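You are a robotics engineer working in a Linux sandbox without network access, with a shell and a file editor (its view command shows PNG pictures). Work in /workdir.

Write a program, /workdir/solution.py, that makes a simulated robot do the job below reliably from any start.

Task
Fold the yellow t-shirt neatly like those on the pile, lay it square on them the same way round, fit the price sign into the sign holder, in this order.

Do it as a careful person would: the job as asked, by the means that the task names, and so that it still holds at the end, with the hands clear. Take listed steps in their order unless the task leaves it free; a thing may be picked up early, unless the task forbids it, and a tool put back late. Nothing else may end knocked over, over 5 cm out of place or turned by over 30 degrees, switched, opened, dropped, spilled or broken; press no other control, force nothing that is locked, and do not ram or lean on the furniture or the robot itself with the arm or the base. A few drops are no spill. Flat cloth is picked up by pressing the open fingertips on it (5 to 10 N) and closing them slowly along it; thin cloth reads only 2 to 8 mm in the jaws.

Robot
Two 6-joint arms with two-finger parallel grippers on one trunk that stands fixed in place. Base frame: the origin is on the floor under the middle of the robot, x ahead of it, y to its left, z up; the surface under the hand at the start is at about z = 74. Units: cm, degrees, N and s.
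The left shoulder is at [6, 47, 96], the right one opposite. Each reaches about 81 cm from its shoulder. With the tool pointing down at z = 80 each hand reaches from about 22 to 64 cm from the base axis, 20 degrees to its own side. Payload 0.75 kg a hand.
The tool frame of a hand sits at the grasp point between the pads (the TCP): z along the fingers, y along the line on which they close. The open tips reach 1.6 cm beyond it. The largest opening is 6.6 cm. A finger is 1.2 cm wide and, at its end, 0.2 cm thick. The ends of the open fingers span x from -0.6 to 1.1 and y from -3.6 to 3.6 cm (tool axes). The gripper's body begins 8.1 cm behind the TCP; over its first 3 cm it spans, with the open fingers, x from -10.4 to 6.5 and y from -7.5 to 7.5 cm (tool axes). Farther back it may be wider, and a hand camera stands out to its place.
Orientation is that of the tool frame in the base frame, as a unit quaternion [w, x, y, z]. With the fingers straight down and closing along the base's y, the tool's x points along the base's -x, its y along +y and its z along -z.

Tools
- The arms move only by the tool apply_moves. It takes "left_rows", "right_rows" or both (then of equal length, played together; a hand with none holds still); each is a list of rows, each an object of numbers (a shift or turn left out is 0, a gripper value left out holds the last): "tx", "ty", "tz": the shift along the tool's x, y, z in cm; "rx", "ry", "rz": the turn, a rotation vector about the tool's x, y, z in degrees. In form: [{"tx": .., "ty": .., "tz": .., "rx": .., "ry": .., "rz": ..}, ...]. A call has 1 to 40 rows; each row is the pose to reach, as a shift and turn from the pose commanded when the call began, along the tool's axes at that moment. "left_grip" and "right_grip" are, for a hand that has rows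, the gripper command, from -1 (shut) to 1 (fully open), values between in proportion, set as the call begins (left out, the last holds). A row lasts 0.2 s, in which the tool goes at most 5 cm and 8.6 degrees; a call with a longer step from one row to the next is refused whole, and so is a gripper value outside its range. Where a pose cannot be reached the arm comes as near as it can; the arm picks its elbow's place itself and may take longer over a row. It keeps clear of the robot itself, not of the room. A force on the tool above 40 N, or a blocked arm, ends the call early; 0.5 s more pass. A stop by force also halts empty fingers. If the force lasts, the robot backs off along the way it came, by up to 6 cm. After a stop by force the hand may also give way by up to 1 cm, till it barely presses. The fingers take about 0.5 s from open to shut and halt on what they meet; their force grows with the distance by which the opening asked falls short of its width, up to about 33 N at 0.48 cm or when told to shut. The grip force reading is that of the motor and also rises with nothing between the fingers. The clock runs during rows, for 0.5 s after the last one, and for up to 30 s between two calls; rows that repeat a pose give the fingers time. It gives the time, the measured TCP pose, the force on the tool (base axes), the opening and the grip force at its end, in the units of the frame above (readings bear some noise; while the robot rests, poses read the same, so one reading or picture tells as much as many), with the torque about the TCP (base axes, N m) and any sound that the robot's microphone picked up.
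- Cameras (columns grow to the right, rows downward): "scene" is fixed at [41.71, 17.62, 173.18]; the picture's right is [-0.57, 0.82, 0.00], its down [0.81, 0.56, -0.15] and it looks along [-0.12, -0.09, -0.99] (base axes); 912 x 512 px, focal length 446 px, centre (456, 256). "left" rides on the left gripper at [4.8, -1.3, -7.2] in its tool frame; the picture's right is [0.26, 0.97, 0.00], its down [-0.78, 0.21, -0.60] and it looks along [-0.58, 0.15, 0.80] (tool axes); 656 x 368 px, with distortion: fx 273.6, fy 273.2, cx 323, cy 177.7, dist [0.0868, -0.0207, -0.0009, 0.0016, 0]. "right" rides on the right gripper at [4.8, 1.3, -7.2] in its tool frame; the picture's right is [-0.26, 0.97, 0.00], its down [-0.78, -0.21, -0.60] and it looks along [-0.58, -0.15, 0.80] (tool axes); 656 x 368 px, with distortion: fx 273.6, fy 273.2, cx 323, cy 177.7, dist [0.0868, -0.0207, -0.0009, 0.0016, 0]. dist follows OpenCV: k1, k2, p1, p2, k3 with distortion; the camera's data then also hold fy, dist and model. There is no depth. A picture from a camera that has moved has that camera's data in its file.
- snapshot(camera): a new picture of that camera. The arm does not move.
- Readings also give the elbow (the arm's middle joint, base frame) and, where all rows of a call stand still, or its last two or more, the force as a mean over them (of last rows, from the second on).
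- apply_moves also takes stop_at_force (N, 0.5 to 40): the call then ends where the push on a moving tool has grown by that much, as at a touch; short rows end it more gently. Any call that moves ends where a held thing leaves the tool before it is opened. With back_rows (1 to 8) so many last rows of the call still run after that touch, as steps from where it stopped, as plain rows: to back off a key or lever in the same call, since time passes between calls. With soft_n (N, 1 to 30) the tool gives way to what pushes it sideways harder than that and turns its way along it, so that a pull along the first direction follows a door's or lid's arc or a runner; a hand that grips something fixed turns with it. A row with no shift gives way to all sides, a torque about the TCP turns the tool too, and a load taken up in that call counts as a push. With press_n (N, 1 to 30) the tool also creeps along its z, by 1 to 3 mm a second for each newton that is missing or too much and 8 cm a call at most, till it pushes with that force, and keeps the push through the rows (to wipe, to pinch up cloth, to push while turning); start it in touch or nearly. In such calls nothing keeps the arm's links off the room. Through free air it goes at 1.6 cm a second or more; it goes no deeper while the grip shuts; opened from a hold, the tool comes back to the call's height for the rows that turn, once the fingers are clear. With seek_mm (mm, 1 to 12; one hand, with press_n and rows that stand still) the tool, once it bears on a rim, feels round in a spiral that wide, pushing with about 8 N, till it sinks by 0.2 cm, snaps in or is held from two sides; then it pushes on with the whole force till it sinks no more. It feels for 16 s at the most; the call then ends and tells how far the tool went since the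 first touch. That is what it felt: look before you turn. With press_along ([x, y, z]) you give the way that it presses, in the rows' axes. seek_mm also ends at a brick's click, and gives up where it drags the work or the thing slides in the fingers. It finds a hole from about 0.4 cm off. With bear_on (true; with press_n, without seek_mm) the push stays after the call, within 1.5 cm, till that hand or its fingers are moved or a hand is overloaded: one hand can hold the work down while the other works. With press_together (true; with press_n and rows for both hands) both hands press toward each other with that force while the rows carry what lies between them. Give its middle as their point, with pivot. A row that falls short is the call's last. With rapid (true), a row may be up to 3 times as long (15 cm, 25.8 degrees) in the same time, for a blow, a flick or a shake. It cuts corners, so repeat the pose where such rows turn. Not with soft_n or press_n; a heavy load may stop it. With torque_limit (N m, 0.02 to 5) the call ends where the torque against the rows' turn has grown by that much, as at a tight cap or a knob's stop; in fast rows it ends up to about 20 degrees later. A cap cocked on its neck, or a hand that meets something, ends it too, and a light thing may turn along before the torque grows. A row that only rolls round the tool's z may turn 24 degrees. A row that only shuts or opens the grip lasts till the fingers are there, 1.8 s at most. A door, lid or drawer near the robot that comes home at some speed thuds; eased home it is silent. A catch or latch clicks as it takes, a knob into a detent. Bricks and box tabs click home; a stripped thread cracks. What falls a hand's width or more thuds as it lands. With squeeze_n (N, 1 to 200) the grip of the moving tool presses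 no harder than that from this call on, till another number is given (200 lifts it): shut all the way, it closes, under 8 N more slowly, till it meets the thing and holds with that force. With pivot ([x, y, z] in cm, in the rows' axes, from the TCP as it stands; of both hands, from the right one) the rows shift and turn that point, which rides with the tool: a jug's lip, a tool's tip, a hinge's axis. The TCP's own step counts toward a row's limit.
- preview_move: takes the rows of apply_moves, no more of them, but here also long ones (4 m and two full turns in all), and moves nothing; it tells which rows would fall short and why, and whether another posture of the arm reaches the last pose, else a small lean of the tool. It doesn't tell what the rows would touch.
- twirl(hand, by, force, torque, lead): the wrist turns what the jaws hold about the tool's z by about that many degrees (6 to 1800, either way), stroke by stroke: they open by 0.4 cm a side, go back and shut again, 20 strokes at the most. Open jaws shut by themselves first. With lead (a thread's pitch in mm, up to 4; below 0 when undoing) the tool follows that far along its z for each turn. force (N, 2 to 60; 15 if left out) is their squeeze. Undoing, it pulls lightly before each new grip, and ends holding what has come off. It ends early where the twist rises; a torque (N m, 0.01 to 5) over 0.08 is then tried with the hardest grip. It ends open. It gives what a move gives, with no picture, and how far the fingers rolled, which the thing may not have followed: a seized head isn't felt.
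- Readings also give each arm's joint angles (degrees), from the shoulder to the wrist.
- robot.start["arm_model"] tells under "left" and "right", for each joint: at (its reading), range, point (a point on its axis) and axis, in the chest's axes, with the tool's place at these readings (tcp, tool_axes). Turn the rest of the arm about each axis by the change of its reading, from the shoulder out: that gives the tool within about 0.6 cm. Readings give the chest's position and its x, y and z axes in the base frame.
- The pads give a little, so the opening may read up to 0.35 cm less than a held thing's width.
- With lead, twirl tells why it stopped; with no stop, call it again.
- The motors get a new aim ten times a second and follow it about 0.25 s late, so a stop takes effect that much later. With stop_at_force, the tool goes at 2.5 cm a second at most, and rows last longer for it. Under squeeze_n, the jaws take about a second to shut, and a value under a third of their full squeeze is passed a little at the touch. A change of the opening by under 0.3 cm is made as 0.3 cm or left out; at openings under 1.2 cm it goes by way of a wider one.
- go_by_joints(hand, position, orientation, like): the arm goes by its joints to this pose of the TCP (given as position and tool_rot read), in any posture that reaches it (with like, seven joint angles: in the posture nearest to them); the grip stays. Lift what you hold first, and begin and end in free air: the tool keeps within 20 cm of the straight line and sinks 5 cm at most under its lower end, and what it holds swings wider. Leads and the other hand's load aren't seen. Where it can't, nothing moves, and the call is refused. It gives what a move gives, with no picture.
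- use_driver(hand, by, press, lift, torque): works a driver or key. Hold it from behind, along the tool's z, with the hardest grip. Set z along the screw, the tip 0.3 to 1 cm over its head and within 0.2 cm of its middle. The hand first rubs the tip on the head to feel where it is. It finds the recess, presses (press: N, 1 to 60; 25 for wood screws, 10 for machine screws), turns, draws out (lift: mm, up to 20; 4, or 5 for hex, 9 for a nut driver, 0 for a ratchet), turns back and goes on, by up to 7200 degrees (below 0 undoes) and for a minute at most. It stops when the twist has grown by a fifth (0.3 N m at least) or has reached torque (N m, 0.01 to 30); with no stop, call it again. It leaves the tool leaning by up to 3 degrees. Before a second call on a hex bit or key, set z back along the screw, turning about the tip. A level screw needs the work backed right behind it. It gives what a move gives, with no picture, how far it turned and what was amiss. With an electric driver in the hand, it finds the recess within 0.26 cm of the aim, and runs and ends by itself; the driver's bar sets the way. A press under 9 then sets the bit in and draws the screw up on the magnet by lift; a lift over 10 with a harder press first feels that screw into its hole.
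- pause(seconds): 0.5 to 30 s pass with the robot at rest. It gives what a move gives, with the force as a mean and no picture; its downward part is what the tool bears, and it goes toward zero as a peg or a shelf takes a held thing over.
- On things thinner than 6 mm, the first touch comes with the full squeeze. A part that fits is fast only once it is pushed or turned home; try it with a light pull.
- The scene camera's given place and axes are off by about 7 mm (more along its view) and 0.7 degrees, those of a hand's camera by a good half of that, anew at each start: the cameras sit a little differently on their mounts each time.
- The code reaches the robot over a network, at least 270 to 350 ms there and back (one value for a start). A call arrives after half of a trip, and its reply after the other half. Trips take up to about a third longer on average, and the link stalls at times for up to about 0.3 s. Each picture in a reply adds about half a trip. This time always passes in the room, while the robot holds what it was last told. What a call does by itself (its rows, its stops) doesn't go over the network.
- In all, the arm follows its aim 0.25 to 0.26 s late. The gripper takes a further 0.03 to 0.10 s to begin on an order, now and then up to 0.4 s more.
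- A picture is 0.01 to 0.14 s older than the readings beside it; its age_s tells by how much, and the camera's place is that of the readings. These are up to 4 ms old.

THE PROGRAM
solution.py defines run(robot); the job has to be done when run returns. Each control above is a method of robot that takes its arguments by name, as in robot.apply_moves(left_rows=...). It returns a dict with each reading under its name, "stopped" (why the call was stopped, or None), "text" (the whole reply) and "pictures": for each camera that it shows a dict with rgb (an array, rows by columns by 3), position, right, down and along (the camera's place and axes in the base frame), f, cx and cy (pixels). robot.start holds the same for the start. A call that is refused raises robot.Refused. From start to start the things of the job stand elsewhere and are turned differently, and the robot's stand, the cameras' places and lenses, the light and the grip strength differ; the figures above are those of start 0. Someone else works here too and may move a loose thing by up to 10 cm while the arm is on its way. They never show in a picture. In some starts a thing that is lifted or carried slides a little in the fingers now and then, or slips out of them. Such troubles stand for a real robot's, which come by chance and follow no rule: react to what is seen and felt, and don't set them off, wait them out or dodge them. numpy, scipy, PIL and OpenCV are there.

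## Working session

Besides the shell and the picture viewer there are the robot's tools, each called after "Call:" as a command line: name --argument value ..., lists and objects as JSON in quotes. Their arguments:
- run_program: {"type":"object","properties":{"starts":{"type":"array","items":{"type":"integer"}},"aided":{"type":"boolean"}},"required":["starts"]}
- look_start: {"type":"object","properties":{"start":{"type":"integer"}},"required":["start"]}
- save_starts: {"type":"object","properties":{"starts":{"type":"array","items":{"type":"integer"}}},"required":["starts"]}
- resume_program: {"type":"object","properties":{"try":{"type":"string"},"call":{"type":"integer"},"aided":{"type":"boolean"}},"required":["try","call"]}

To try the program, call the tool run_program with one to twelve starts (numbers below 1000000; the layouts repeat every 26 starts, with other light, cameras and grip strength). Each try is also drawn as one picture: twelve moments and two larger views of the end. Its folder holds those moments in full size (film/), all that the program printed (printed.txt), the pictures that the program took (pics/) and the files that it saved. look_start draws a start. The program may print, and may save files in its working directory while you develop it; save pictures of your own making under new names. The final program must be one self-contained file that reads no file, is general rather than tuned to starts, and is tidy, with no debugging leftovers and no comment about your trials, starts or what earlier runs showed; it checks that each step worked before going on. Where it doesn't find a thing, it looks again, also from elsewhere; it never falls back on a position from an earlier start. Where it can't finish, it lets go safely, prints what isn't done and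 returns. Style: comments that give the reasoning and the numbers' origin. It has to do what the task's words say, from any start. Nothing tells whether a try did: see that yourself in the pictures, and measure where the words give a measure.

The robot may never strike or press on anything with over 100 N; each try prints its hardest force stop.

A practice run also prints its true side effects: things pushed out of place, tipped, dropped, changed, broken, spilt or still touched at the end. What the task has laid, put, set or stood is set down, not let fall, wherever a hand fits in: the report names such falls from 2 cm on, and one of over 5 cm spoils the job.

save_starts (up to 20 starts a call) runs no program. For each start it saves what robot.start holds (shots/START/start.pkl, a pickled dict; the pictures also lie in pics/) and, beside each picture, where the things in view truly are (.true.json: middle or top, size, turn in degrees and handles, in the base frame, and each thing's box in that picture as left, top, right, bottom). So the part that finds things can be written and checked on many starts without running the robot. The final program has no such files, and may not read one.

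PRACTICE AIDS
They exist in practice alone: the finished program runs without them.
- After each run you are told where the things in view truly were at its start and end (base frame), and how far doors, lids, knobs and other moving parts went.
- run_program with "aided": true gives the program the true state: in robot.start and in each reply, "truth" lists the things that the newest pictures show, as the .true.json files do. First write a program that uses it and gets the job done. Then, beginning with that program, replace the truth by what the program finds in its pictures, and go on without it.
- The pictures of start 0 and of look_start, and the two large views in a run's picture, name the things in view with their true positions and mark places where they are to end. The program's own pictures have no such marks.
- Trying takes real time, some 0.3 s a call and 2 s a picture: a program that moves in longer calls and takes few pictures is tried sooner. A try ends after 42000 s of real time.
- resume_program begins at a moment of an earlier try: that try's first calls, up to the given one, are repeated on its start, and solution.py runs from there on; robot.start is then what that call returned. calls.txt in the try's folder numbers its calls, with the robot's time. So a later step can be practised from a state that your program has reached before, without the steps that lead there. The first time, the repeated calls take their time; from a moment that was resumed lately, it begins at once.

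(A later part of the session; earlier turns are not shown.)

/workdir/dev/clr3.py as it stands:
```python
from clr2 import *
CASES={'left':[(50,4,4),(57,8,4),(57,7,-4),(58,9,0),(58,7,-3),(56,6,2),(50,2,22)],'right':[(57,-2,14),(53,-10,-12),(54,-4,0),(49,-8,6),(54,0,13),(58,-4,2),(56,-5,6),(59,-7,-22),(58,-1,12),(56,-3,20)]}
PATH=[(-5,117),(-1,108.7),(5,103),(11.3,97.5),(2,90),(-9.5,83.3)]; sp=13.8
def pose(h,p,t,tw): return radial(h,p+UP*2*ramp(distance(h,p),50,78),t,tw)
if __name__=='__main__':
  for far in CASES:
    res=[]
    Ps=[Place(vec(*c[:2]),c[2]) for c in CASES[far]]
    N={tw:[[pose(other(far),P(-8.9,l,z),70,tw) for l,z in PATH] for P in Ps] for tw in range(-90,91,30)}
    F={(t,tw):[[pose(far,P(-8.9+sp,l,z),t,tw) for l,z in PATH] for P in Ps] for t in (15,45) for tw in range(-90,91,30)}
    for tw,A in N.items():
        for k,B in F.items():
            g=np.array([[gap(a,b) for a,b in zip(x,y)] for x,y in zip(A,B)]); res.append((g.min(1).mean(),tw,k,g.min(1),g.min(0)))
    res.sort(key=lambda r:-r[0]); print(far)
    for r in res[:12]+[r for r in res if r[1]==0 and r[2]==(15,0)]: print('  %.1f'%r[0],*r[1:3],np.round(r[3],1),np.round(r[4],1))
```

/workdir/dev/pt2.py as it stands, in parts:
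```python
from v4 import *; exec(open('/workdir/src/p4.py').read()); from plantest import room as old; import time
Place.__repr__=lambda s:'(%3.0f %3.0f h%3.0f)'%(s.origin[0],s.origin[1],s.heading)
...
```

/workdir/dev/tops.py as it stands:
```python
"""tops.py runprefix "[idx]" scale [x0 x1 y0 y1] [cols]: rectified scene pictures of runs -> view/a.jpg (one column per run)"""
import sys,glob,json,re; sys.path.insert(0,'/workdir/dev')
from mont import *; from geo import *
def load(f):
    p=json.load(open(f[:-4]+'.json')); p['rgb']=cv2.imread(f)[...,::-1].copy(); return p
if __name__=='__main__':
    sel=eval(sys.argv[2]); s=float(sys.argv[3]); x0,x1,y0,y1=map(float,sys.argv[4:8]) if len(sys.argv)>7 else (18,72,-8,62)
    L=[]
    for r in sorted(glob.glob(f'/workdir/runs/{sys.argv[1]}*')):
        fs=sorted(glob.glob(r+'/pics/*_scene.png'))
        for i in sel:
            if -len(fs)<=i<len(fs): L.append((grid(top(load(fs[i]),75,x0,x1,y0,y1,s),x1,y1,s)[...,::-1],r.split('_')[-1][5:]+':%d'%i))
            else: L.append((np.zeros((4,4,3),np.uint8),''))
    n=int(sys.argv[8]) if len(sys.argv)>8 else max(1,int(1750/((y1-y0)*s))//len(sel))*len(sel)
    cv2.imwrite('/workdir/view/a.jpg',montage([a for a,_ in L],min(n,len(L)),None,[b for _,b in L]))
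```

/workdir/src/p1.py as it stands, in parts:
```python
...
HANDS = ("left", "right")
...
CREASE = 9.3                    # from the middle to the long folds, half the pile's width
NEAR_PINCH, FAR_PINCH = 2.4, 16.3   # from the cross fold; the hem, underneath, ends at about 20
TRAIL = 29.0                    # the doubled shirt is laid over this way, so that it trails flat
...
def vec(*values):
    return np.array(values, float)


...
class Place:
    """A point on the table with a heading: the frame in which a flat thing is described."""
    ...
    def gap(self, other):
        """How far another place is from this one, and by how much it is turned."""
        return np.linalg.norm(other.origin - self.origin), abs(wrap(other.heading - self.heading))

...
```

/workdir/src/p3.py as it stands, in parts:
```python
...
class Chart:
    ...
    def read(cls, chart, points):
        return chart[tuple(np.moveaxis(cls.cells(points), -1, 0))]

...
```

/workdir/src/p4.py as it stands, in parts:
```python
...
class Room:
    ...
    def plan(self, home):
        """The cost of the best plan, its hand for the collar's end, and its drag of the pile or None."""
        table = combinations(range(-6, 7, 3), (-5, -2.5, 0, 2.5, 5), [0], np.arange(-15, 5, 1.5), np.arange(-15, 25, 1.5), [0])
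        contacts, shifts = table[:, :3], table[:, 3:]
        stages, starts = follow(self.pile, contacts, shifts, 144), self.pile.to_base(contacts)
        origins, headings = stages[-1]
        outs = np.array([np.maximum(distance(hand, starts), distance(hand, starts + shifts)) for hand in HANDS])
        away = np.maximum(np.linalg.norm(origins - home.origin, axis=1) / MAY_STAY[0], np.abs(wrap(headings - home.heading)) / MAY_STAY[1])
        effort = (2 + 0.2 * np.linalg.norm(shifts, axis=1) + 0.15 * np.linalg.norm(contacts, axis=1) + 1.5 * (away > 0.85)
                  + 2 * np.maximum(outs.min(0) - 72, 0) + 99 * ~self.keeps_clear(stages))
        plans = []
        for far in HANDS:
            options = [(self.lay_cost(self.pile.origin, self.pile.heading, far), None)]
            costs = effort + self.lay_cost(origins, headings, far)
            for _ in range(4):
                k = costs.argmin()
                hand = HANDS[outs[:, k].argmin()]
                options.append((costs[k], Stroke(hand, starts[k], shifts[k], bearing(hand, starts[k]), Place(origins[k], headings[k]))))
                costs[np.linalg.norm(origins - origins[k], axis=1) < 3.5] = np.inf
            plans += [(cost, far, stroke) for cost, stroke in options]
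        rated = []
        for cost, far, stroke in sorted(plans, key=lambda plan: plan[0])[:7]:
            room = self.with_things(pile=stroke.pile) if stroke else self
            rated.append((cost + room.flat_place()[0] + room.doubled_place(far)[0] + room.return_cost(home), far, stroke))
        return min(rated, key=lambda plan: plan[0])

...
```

View /workdir/view/a.jpg

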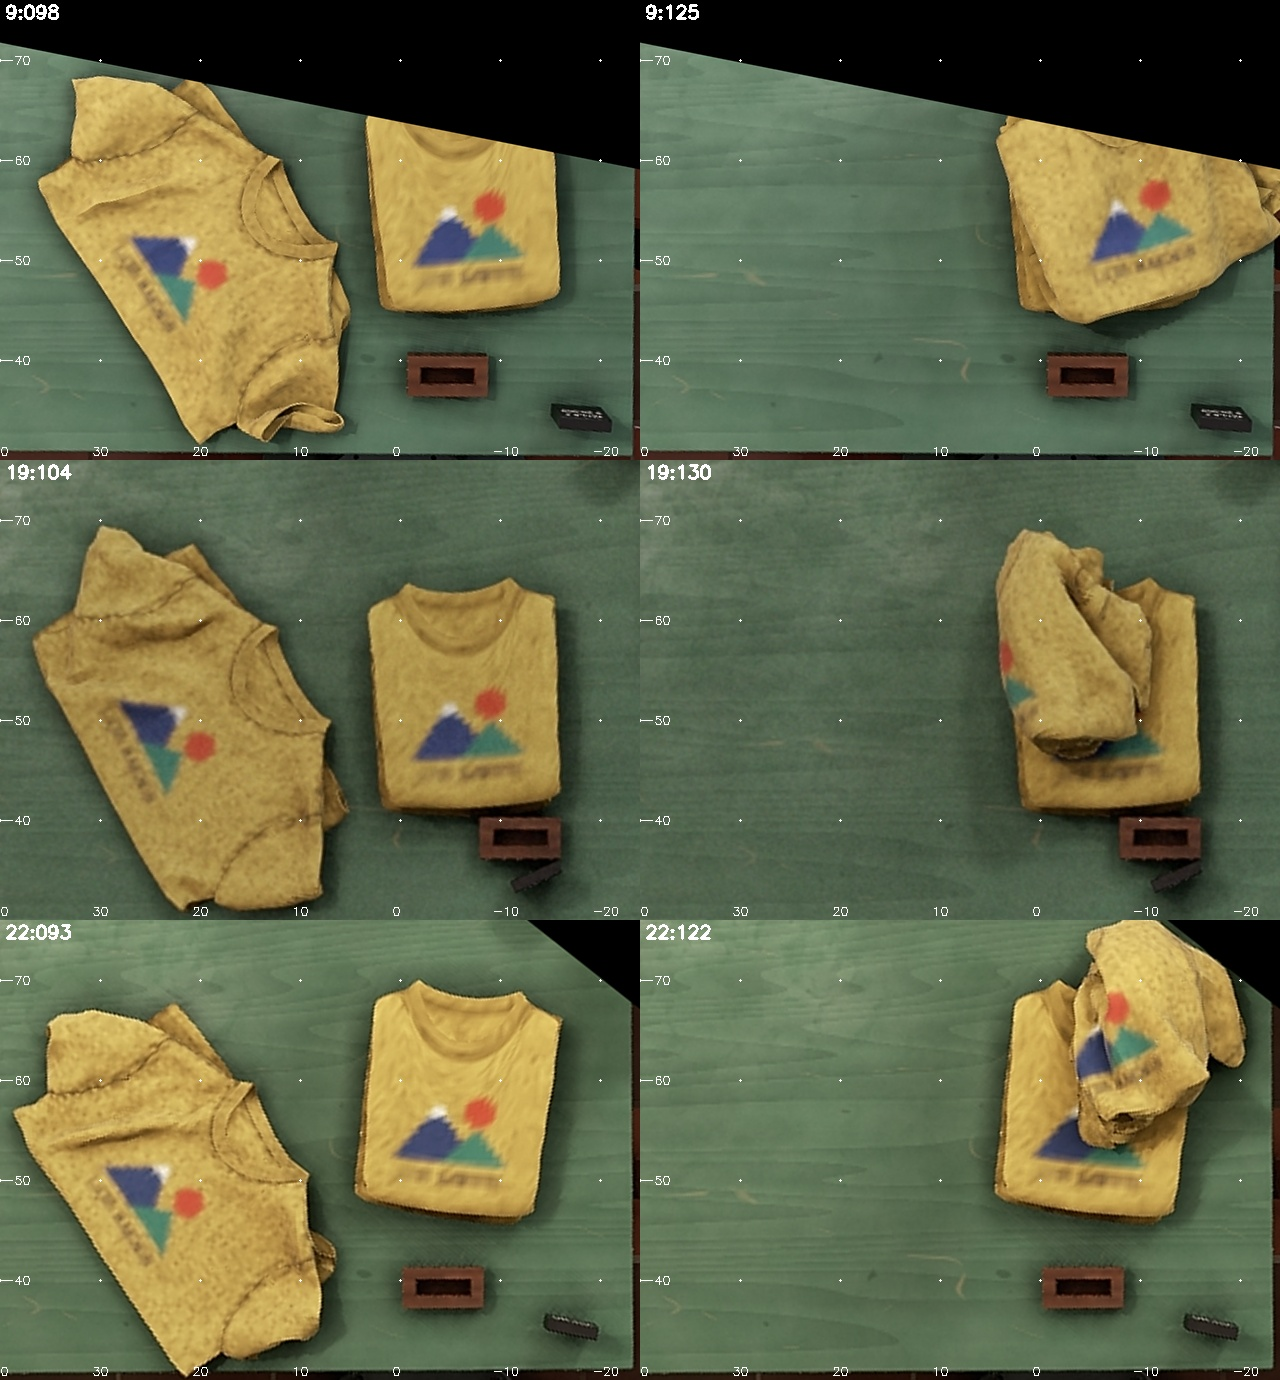

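```bash
cd /workdir/dev; cat pt4.py; cat v4.py | head -20; cat > clr4.py <<'E'
from clr3 import *
Ps=[Place(vec(*c[:2]),c[2]) for c in CASES['right']]
for sp in (14,15.5):
  print('spacing',sp)
  for ft,ftw in((15,0),(15,20),(15,45),(15,-30)):
    B=[[pose('right',P(-8.9+sp,l,z),ft,ftw) for l,z in PATH] for P in Ps]; row=[]
    for tw in range(-90,91,15):
        A=[[pose('left',P(-8.9,l,z),70,tw) for l,z in PATH] for P in Ps]
        g=np.array([[gap(a,b) for a,b in zip(x,y)] for x,y in zip(A,B)]).min(1); row.append(f"{tw}:{g.mean():.1f}/{g.min():.1f}")
    print(' ',ft,ftw,*row)
E
python3 clr4.py
```

```text
from pt2 import *
for n in eval(sys.argv[1]):
    t=time.time(); r=room(n); H=r.pile
    c,far,s=r.plan(H); r2=r.with_things(sign=r.sign_aside()); c2,far2,s2=r2.plan(H); print('%5.1f %5.1f'%(c,c2),end=' ')
    if c2<c-4: c,far,s,r=c2,far2,s2,r2; print('S',end='')
    else: print(' ',end='')
    g=s.pile if s else H; q=r.with_things(pile=g); f=q.flat_place(); d=q.doubled_place(far)
    print('%2d %s %-5s -> %s %s L%.1f R%.1f| F %5.1f %s | D %5.1f %s | T %s a%2.0f %.0fs'%(n,H,far,g,s and (s.hand[0],*H.to_own(s.start)[:2].round().tolist()),Room.lay_cost(g.origin,g.heading,far),q.return_cost(H),*f,*d,q.heap_place()[:2],abs(bearing(far,g(6,-9.3))-g.heading),time.time()-t),flush=True)
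import sys,glob,pickle; sys.path.insert(0,'/workdir/dev')
from tops import load,montage
for f in ('p1','p2','p3'): exec(open(f'/workdir/src/{f}.py').read())
np.set_printoptions(precision=2,suppress=True,linewidth=200)
def axes(M,q):
    P=np.array(M['point'])+vec(0,0,96); A=np.array(M['axis'],float)
    for i in range(7):
        R=Rot.from_rotvec(A[i]*(q[i]-M['at'][i]),degrees=True); P[i+1:]=P[i]+R.apply(P[i+1:]-P[i]) if i<6 else P[i+1:]; A[i+1:]=R.apply(A[i+1:]) if i<6 else A[i+1:]
    k=[0,1,3,4,5,6]; return P[k],A[k]
def pose(s,h):
    w,x,y,z=s[h+'_tool_rot']; return np.array(s[h+'_position']),Rot.from_quat([x,y,z,w])
def data(n):
    S=pickle.load(open(f'/workdir/runs/022_start{n}/snaps.pkl','rb')); M=pickle.load(open(f'/workdir/shots/{n}/start.pkl','rb'))['arm_model']; return S,M
if __name__=='__main__':
  for n in (4,12,18,0,9,2):
    S,M=data(n)
    for h in HANDS:
        D=[s for s in S if s['camera']==h and .8<s[h+'_opening']<1.5 and 'price sign' in s['truth']]
        if len(D)<8: print(n,h,len(D)); continue
        print(n,h,len(D),[tuple(np.round(pose(s,h)[1].inv().apply(vec(*s['truth']['price sign'][0]['centre'])-pose(s,h)[0]),1).tolist()) for s in D][:12])
spacing 14
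  15 0 -90:2.6/0.1 -75:2.5/0.1 -60:2.5/0.1 -45:2.5/0.1 -30:2.5/0.1 -15:2.4/0.1 0:2.1/0.1 15:1.5/0.1 30:1.2/-0.6 45:1.1/-1.2 60:1.3/-1.2 75:1.9/-0.4 90:2.4/0.1
  15 20 -90:1.8/0.1 -75:1.8/0.1 -60:1.8/0.1 -45:1.7/0.1 -30:1.8/0.1 -15:1.8/0.1 0:1.6/0.1 15:1.5/0.1 30:1.3/0.1 45:1.2/-0.3 60:1.3/-0.3 75:1.5/0.1 90:1.7/0.1
  15 45 -90:1.3/-0.0 -75:1.3/-0.0 -60:1.3/-0.0 -45:1.3/-0.0 -30:1.3/-0.0 -15:1.3/-0.0 0:1.2/-0.0 15:0.6/-1.2 30:0.1/-2.3 45:0.2/-2.4 60:0.5/-2.2 75:1.1/-0.5 90:1.3/-0.0
  15 -30 -90:2.3/0.1 -75:2.3/0.1 -60:2.3/0.1 -45:2.3/0.1 -30:2.3/0.1 -15:2.3/0.1 0:2.2/0.1 15:2.0/0.1 30:1.7/-0.1 45:1.7/-0.6 60:1.9/-0.6 75:2.3/0.1 90:2.3/0.1
spacing 15.5
  15 0 -90:2.9/-0.0 -75:2.9/-0.0 -60:2.8/-0.0 -45:2.8/-0.0 -30:2.9/-0.0 -15:2.8/-0.0 0:2.5/-0.0 15:2.1/-0.0 30:1.9/-0.0 45:1.8/-0.5 60:2.0/-0.5 75:2.4/-0.0 90:2.7/-0.0
  15 20 -90:2.4/-0.0 -75:2.4/-0.0 -60:2.4/-0.0 -45:2.4/-0.0 -30:2.4/-0.0 -15:2.4/-0.0 0:2.3/-0.0 15:2.1/-0.0 30:2.0/-0.0 45:1.9/-0.0 60:1.9/-0.0 75:2.1/-0.0 90:2.3/-0.0
  15 45 -90:2.1/-0.0 -75:2.1/-0.0 -60:2.1/-0.0 -45:2.1/-0.0 -30:2.1/-0.0 -15:2.1/-0.0 0:2.0/-0.0 15:1.7/-0.0 30:1.3/-1.3 45:1.3/-1.6 60:1.5/-1.5 75:1.9/-0.3 90:2.1/-0.0
  15 -30 -90:2.9/-0.0 -75:2.9/-0.0 -60:2.9/-0.0 -45:2.9/-0.0 -30:2.9/-0.0 -15:2.9/-0.0 0:2.9/-0.0 15:2.7/-0.0 30:2.5/-0.0 45:2.5/-0.0 60:2.6/-0.0 75:2.9/-0.0 90:2.9/-0.0
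```

```bash
cd /workdir/dev; cat pt2.py | head -30; sed -i 's/        for far in HANDS:\n            options/XX/' ../src/p4.py; python3 - <<'E'
import re
s=open('/workdir/src/p4.py').read()
s=s.replace("        for far in HANDS:\n            options = [(self.lay_cost","        for far in ['right']:\n            options = [(self.lay_cost")
s=s.replace("np.arange(-15, 5, 1.5), np.arange(-15, 25, 1.5)","np.arange(-18, 5, 1.5), np.arange(-21, 19, 1.5)")
open('/workdir/src/p4.py','w').write(s)
s=open('/workdir/src/p1.py').read()
s=s.replace("NEAR_PINCH, FAR_PINCH = 2.4, 16.3","NEAR_PINCH, FAR_PINCH = 2.4, 18.0")
open('/workdir/src/p1.py','w').write(s)
E
(timeout 560 python3 pt4.py "range(0,26,2)" > /tmp/a.txt 2>&1 &  timeout 560 python3 pt4.py "range(1,26,2)" > /tmp/b.txt 2>&1; wait); cat /tmp/a.txt /tmp/b.txt
```

```text
from v4 import *; exec(open('/workdir/src/p4.py').read()); from plantest import room as old; import time
Place.__repr__=lambda s:'(%3.0f %3.0f h%3.0f)'%(s.origin[0],s.origin[1],s.heading)
def room(n):
    o=old(n%26); r=Room.__new__(Room); r.holder=Place(o.holder,90); r.sign=Place(o.sign,100); r.pile=Place(o.pile,o.pu); hx,hy=o.holder[:2]
    P=Chart.POINTS; r.edge=hx-8.3; v=View(load(f'/workdir/shots/{n}/pics/000_scene.png')); r.unseen=~v.sees(P+UP*TABLE); r.off_table=(P[...,0]<r.edge)|(P[...,1]<hy-18)
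    r.gaps=np.minimum(Place(vec(hx+13,hy+70,0),0).outside(P,20,20),np.hypot(P[...,0]-hx-41.5,P[...,1]-hy+11.5)-3).clip(0); return r
if __name__=='__main__':
  for n in eval(sys.argv[1]):
    t=time.time(); r=room(n)
    c,far,g=r.plan(); r2=r.with_things(sign=r.sign_aside()); c2,far2,g2=r2.plan(); print('%5.1f %5.1f'%(c,c2),end=' ')
    if c2<c-4: c,far,g,r=c2,far2,g2,r2; print('S',end='')
    else: print(' ',end='')
    if far is None: print(n,'NONE'); continue
    q=r.with_things(pile=g); f=q.flat_place(); d=q.doubled_place(far)
    print('%2d %s %-5s shift %3.0f %3.0f %3.0f | F %5.1f %s | D %5.1f %s | T %s a%2.0f %.0fs'%(n,r.pile,far,*(g.origin-r.pile.origin)[:2],g.heading-r.pile.heading,*f,*d,q.heap_place()[:2],abs(bearing(far,g(6,-9.3))-g.heading),time.time()-t),flush=True)
  0.2  -0.6   0 ( 50   4 h  4) right -> ( 53  -1 h  4) ('r', 0.0, 0.0) L0.0 R1.2| F  -2.9 ( 35  38 h-45) | D  -2.7 ( 35  32 h-45) | T [36. 14.] a31 3s
 -0.5  -0.5   2 ( 56 -20 h  2) right -> ( 52 -13 h-18) ('r', -6.0, -3.0) L0.0 R2.4| F  -3.5 ( 40  31 h-75) | D  -5.8 ( 31  17 h-10) | T [37. 11.] a44 3s
 12.8  12.3   4 ( 66  12 h  4) right -> ( 56  -4 h  4) ('l', 0.0, 0.0) L0.0 R4.8| F   0.2 ( 37  34 h-35) | D   0.7 ( 41  29 h-45) | T [39. 16.] a28 3s
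  0.7  -0.2   6 ( 58   2 h  0) right -> ( 58  -5 h  0) ('r', 0.0, 0.0) L0.3 R1.2| F  -3.0 ( 37  35 h-40) | D  -2.8 ( 44  29 h-55) | T [41. 13.] a29 3s
 -3.0  -3.0   8 ( 50 -16 h 16) right -> ( 49  -8 h  6) ('r', -3.0, -0.0) L0.0 R1.2| F  -5.1 ( 39  33 h-65) | D  -4.9 ( 35  27 h-40) | T [37. 14.] a26 3s
  2.1  -1.1  10 ( 56  -2 h 22) right -> ( 54   0 h 13) ('r', -6.0, -5.0) L0.3 R0.0| F  -2.2 ( 39  39 h-50) | D   0.1 ( 44  23 h-55) | T [40. 14.] a22 3s
 -3.8  -3.8  12 ( 62  -4 h 19) right -> ( 55  -3 h  9) ('r', -3.0, -2.0) L0.1 R1.2| F  -5.4 ( 39  36 h-60) | D  -5.3 ( 27  19 h  5) | T [37. 14.] a23 3s
 -2.3  -2.3  14 ( 59  -3 h -9) right -> ( 59  -7 h -9) ('r', 0.0, 0.0) L0.7 R1.2| F  -4.8 ( 40  36 h-50) | D  -3.7 ( 43  29 h-60) | T [41. 13.] a36 3s
 -6.6  -6.8  16 ( 56  -3 h -1) right -> ( 57  -6 h -6) ('r', 3.0, 3.0) L0.0 R0.0| F  -5.5 ( 35  35 h-35) | D  -4.4 ( 40  31 h-55) | T [37. 13.] a35 4s
 42.4  14.6 S18 ( 66   7 h-19) right -> ( 58  -7 h-11) ('l', -0.0, 5.0) L0.0 R3.6| F   0.9 ( 43  39 h-55) | D   2.7 ( 47  28 h-50) | T [45. 12.] a39 3s
 -1.7  -1.7  20 ( 65  -2 h 17) right -> ( 56  -3 h  7) ('r', -3.0, -2.0) L0.2 R1.2| F  -4.4 ( 40  34 h-65) | D  -4.6 ( 27  19 h  5) | T [37. 14.] a25 3s
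 -3.5  -3.5  22 ( 61  -5 h -7) right -> ( 58  -5 h -7) ('r', 0.0, 0.0) L0.2 R0.0| F  -4.4 ( 41  36 h-55) | D  -2.0 ( 41  29 h-45) | T [41. 13.] a36 3s
 11.3  -3.0 S24 ( 56   6 h  2) right -> ( 56  -3 h  2) ('l', 0.0, 0.0) L0.0 R1.2| F  -5.7 ( 37  38 h-50) | D  -3.8 ( 39  31 h-55) | T [37. 13.] a30 3s
 -2.3  -4.1   1 ( 57  -2 h 14) right -> ( 57  -2 h 14) None L2.6 R0.0| F  -3.6 ( 38  39 h-50) | D  -1.2 ( 41  30 h-50) | T [41. 13.] a18 3s
  1.6   1.6   3 ( 55 -16 h 18) right -> ( 56  -5 h  2) ('r', -3.0, 2.0) L0.1 R2.4| F  -2.9 ( 39  31 h-60) | D  -4.5 ( 41  29 h-45) | T [41. 13.] a28 3s
 20.5   3.1 S 5 ( 58   4 h  1) right -> ( 57  -5 h -0) ('r', -0.0, -2.0) L0.0 R1.2| F  -2.3 ( 38  38 h-50) | D  -1.4 ( 41  31 h-50) | T [41. 12.] a31 3s
 -6.7  -6.7   7 ( 60 -13 h-18) right -> ( 58 -10 h-23) ('r', -3.0, -2.0) L0.0 R0.0| F  -4.3 ( 38  26 h-45) | D  -5.6 ( 40  28 h-40) | T [41. 13.] a48 3s
 -4.1  -4.1   9 ( 60  -8 h  8) right -> ( 58  -6 h -1) ('r', -6.0, -5.0) L0.7 R0.0| F  -4.8 ( 40  36 h-50) | D  -4.0 ( 41  28 h-45) | T [41. 13.] a30 3s
 -6.0  -6.0  11 ( 58  -4 h  2) right -> ( 58  -4 h  2) None L0.8 R0.0| F  -4.1 ( 41  37 h-55) | D  -2.7 ( 42  30 h-55) | T [41. 13.] a28 3s
 29.1  -1.6 S13 ( 59   3 h-26) right -> ( 56  -4 h-26) ('l', 0.0, 0.0) L0.0 R1.2| F  -4.4 ( 41  35 h-55) | D  -3.6 ( 43  30 h-60) | T [41. 13.] a58 3s
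 24.9   7.1 S15 ( 68   7 h-20) right -> ( 56  -4 h -4) ('l', -3.0, -0.0) L0.0 R3.6| F  -2.3 ( 38  38 h-50) | D  -1.5 ( 41  31 h-50) | T [40. 13.] a35 3s
 33.7   7.0 S17 ( 66  -4 h -5) right -> ( 61  -9 h-19) ('r', 3.0, -5.0) L1.4 R1.2| F  -2.3 ( 41  32 h-40) | D  -1.3 ( 46  27 h-50) | T [45. 10.] a44 3s
  1.3  -0.7  19 ( 57 -16 h  7) right -> ( 57  -6 h -5) ('r', -3.0, 0.0) L0.0 R1.2| F  -0.9 ( 41  33 h-70) | D  -5.0 ( 41  29 h-45) | T [41. 13.] a34 3s
 -2.1  -2.0  21 ( 57  -2 h-12) right -> ( 57  -5 h-12) ('r', 0.0, 0.0) L0.3 R0.0| F  -3.6 ( 40  38 h-55) | D  -1.4 ( 41  31 h-55) | T [41. 13.] a42 3s
 16.8   8.9 S23 ( 66 -11 h  4) right -> ( 59  -5 h -3) ('r', -3.0, 0.0) L0.7 R2.4| F   1.0 ( 42  36 h-55) | D  -1.1 ( 46  29 h-55) | T [45. 11.] a32 3s
 26.8  26.8  25 ( 63  -2 h 25) right -> ( 57   2 h 18) ('r', -3.0, 0.0) L16.5 R3.6| F   0.9 ( 43  39 h-55) | D   0.4 ( 44  22 h-30) | T [44. 13.] a17 3s
```

```bash
cd /workdir; grep -h "slide_heap" runs/029_start*/log.txt | grep -v "o[3-6]\." | cut -c1-150 | awk 'NR%2==1' | head -14; grep -h -B1 -A1 "pinch.*o0.53" runs/029_start16/log.txt | cut -c1-200; grep -n "^71\|^ *71" runs/029_start16/calls.txt | cut -c1-400; for s in 5 16 23; do echo == $s; awk '/^(TROUBLE|END)/{p=1} p' runs/029_start$s/log.txt | grep -v park | cut -c1-210 | head -14; done
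```

```text
[22 slide_heap t=45.1 w=246] l [56.3 22.8 76.9] e[0.1 0.1 0.3] F[-2  0  8] o1.08 g32.3 q[58 -1 67  0] 
[26 slide_heap t=52.1 w=251] l [58.5 27.7 77.1] e[ 0.3 -0.2  0.5] F[ 0  0 10] o1.48 g30.0 q[57  2 68  0] 
[26 slide_heap t=48.9 w=178] l [51.8 30.1 76.8] e[ 0.  -0.2  0.2] F[-1  0  6] o0.88 g33.2 q[84 -1 54  1] 
[23 slide_heap t=45.5 w=197] l [52.8 29.7 76.8] e[ 0.  -0.2  0.2] F[-1 -1  6] o0.94 g33.0 q[80 -3 56  0] 
[22 slide_heap t=46.6 w=247] l [57.2 33.8 77. ] e[ 0.1 -0.1  0.3] F[ 0  0 11] o1.32 g25.3 q[70  0 61  0] 
[22 slide_heap t=46.5 w=286] l [60.7 17.3 77.1] e[ 0.2 -0.   0.5] F[ 0 -1 10] o1.19 g21.0 q[42  1 64  0] 
[22 slide_heap t=47.6 w=243] l [55.1 15.  77.3] e[0.4 0.2 0.7] F[ 2  0 12] o1.58 g32.0 q[42  0 75  0] 
[22 slide_heap t=45.0 w=226] l [58.9 29.7 76.9] e[-0.   0.1  0.3] F[ 2 -2  8] o1.36 g32.4 q[58  0 67  0] 
[22 slide_heap t=44.4 w=190] l [50.2 36.7 76.9] e[ 0.1 -0.1  0.3] F[-1  0  7] o0.97 g32.2 q[94  1 49  0] 
[22 slide_heap t=43.5 w=342] l [59.6 42.9 76.8] e[ 0.1 -0.   0.2] F[ 1  0 12] o1.29 g28.1 q[67  2 62  0] 
[22 slide_heap t=41.9 w=228] l [53.8 39.6 76.9] e[ 0.2 -0.2  0.3] F[ 1  1 10] o1.23 g30.5 q[86  0 53  0] 
[32 slide_heap t=59.6 w=700] l [43.6 25.6 76.8] e[ 0.1 -0.1  0.2] F[-1  1  8] o0.73 g26.2 q[100   0  46   0] 
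[42 slide_heap t=76.9 w=1028] l [42.4 25.9 76.8] e[-0.  -0.2  0.2] F[-1 -1  8] o0.84 g29.3 q[103   0  45   0] 
[52 slide_heap t=94.2 w=1340] l [41.3 26.7 76.5] e[ 0.1  0.  -0.1] F[-2  0  6] o1.08 g31.9 q[107   0  43   0] 
[70 pinch t=163.4 w=2220] r [40.5 12.6 75.9] e[ 0.3 -0.   0.2] F[1 1 8] o4.0 g0.0 q[ 45 -36  39  62] 
[71 pinch t=169.2 w=2374] r [40.5 12.6 75.9] e[-0.  0.  0.] F[1 0 8] o0.53 g4.8 q[ 45 -36  38  62] 
[72 carry t=172.9 w=2435] l [ 35.1  26.4 113.9] e[ 0.   0.  -2.1] F[ 1  0 -2] o0.35 g24.9 q[130   3  18 -83] | r [ 43.3  15.1 112.7] e[ 0.5  1.1 -4.9] F[ 0 -1 -3] o0.3 g24.8 q[36  3 34 30] 
71:71 169.2 s apply_moves
== 5
END (56.5 5.7 h0.6) (58.1 4.4 h-0.2)
[135 close_view t=298.4 w=3243] r [39.1 -1.9 94.3] e[-0.2 -0.6 -0.7] F[-4 -5 -2] o2.48 g0.1 q[ 39   2  94 -36] 
[136 close_view t=299.6 w=3244] r [39.2 -1.6 87.2] e[-0.2 -0.4 -0.3] F[2 2 1] o6.58 g0.1 q[ 48   2  83 -36] 
[137 close_view t=301.0 w=3245] r [39.3 -1.5 84.1] e[-0.1 -0.2 -0.4] F[1 1 1] o6.58 g0.1 q[ 50   2  79 -36] 
[138 close_view t=302.2 w=3246] r [39.2 -1.5 84. ] e[-0.2 -0.4 -0.8] F[-5 -5  1] o6.58 g0.0 q[ 50   2  80 -36] 
  snap 139 right ([45.0, -11.0, 76.5], -122.0, 0) ([56.3, 5.6], 1.0) ([56.1, 6.0], -2.0)
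REFINE (38.9 1.0 h90.1) (37.8 -0.2 h95.3) 0.97 0.5888511
[140 close_view t=304.6 w=3248] r [ 44.6 -12.8  85. ] e[-0.4 -0.1 -2.6] F[5 4 0] o6.58 g0.1 q[ 68   2  74 -17] 
[141 close_view t=306.0 w=3249] r [ 44.8 -12.8  83.9] e[-0.2 -0.1 -0.7] F[1 0 0] o6.58 g0.1 q[ 71   3  69 -16] 
[142 close_view t=307.2 w=3250] r [ 44.7 -12.9  83.8] e[-0.4 -0.2 -1.2] F[-3 -2 -1] o6.58 g0.0 q[ 71   3  70 -16] 
  snap 143 right ([45.0, -11.0, 76.5], -122.0, 0) ([56.3, 5.6], 1.0) ([56.1, 6.0], -2.0)
REFINE (45.7 -10.8 h57.9) (44.5 -11.1 h63.6) 1.0 0.46316537
[144 pick_sign t=309.0 w=3251] r [ 44.5 -11.9  80.8] e[-0.4 -0.5 -0.7] F[-4 -3  0] o3.99 g0.0 q[ 70   2  67 -21] 
[145 pick_sign t=310.2 w=3252] r [ 45.  -11.4  81.4] e[-0.3 -0.4 -0.7] F[-6 -3  0] o3.99 g0.0 q[ 68   2  68 -21] 
== 16
END (55.7 -2.4 h0.4) (55.7 -2.4 h0.4)
[82 close_view t=198.4 w=2612] r [32.9 -1.5 94.1] e[ 0.  -0.5 -1. ] F[-4 -5 -1] o2.5 g0.1 q[ 55   4  87 -30] 
[83 close_view t=200.2 w=2613] r [32.9 -1.2 87.3] e[-0.1 -0.2 -0.2] F[1 1 1] o6.6 g0.1 q[ 63   4  76 -30] 
[84 close_view t=201.6 w=2614] r [32.9 -1.3 84.2] e[-0.1 -0.2 -0.3] F[1 2 2] o6.6 g0.1 q[ 66   4  72 -30] 
[85 close_view t=202.8 w=2615] r [32.8 -1.3 84. ] e[-0.3 -0.4 -0.8] F[-2 -4  0] o6.6 g0.1 q[ 66   4  72 -30] 
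  snap 86 right ([32.4, -7.5, 76.5], -120.0, 0) ([56.1, -2.9], -2.0) ([55.9, -2.8], -4.0)
REFINE (33.3 0.9 h89.4) (33.7 2.0 h90.7) 1.0 0.42103446
[87 close_view t=205.0 w=2618] r [30.7 -9.2 85.6] e[-0.5 -0.2 -1.9] F[ 2  4 -1] o6.6 g0.0 q[90  4 64 -7] 
[88 close_view t=206.4 w=2619] r [31.1 -9.1 84.4] e[-0.1 -0.1 -0.1] F[0 0 1] o6.6 g0.1 q[92  4 60 -7] 
[89 close_view t=207.6 w=2620] r [31.1 -9.1 84.2] e[-0.2 -0.2 -0.4] F[-2 -1  1] o6.6 g0.1 q[92  4 60 -7] 
  snap 90 right ([32.4, -7.5, 76.5], -120.0, 0) ([56.1, -2.9], -2.0) ([55.9, -2.8], -4.0)
REFINE (32.4 -7.3 h63.0) (33.4 -6.2 h60.0) 1.0 0.33585265
  snap 93 scene ('own', [[49.3, -10.2, 78.3], [44.2, 0.0, 75.9], [55.5, -4.4, 80.6], [56.1, -4.6, 78.9]], [64.4, -3.4, 78.8], 85.4)
[94 close_view t=217.8 w=2628] r [30.9 -9.5 94.4] e[-0.1 -0.6 -0.6] F[-2 -4 -1] o6.6 g0.1 q[84  4 76 -6] 
== 23
TROUBLE the fingers get no hold of the cloth
[109 main t=233.8 w=2620] l [45.7  4.  77.1] e[ 0.   0.1 -0.2] F[-3  2  2] o3.96 g0.1 q[ 44   0  73 -42] | r [56.8 -5.9 79.7] e[ 0.2 -0.2 -0.1] F[-3 -4  4] o3.96 g0.0 q[ 38 -12  60  22] 
[110 close_view t=236.7 w=2655] r [ 46.2 -11.4  79.4] e[ 2.3 -0.3 -8.1] F[-4 -4 -2] o6.56 g0.0 q[ 65  -2  68 -27] ['stopped in row 10 (right hand): the force on the tool passed its limit at 40 N (the readings a
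[111 close_view t=237.8 w=2666] r [ 46.3 -11.3  79.4] e[ 2.4 -0.2 -5.1] F[ 7  3 -1] o6.56 g0.1 q[ 65  -2  67 -29] ['right hand out of reach, approached as far as the arm can: row 1 (row 1: the arm would meet th
[112 close_view t=239.0 w=2679] r [ 46.2 -11.3  79.4] e[ 2.4 -0.2 -5.1] F[5 2 0] o6.56 g0.1 q[ 65  -2  67 -29] ['right hand out of reach, approached as far as the arm can: row 1 (row 1: the arm would meet the o
[113 close_view t=240.1 w=2690] r [ 46.2 -11.4  79.4] e[ 1.9 -0.2 -4.1] F[ 3  1 -1] o6.56 g0.1 q[ 65  -2  67 -29] ['right hand out of reach, approached as far as the arm can: row 1 (row 1: the arm would meet th
[114 close_view t=241.2 w=2702] r [ 46.2 -11.4  79.4] e[ 1.9 -0.2 -4.1] F[4 1 0] o6.56 g0.3 q[ 65  -2  67 -29] ['right hand out of reach, approached as far as the arm can: row 1 (row 1: the arm would meet the o
  snap 115 right ([43.7, -20.0, 74.6], -59.0, 90) ([46.4, -15.1], -48.0) ([57.8, -6.7], -9.0)
REFINE (44.0 -9.3 h90.4) (44.1 -3.4 h95.3) 1.0 0.16484077
[116 close_view t=243.0 w=2719] r [ 46.2 -11.4  79.5] e[-1.7  9.3 -8. ] F[8 6 1] o6.56 g0.1 q[ 65  -2  67 -30] ['right hand out of reach, approached as far as the arm can: row 1 (row 1: the arm would meet the o
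[117 close_view t=244.1 w=2729] r [ 46.1 -11.5  79.4] e[-1.8  9.3 -8.1] F[7 6 0] o6.56 g0.7 q[ 65  -2  67 -30] ['right hand out of reach, approached as far as the arm can: row 1 (row 1: the arm would meet the o
[118 close_view t=246.2 w=2748] r [ 47.9 -20.7  86.9] e[ 0.   0.1 -0.6] F[4 3 0] o6.56 g0.1 q[ 77  -1  70 -84] 
[119 close_view t=247.8 w=2758] r [ 48.1 -20.7  85.8] e[0.2 0.1 1.3] F[1 0 1] o6.56 g0.0 q[ 79  -1  66 -84] 
[120 close_view t=249.1 w=2768] r [ 48.1 -20.8  85. ] e[0.4 0.1 1.5] F[1 0 2] o6.56 g0.1 q[ 80  -1  64 -84] 
```

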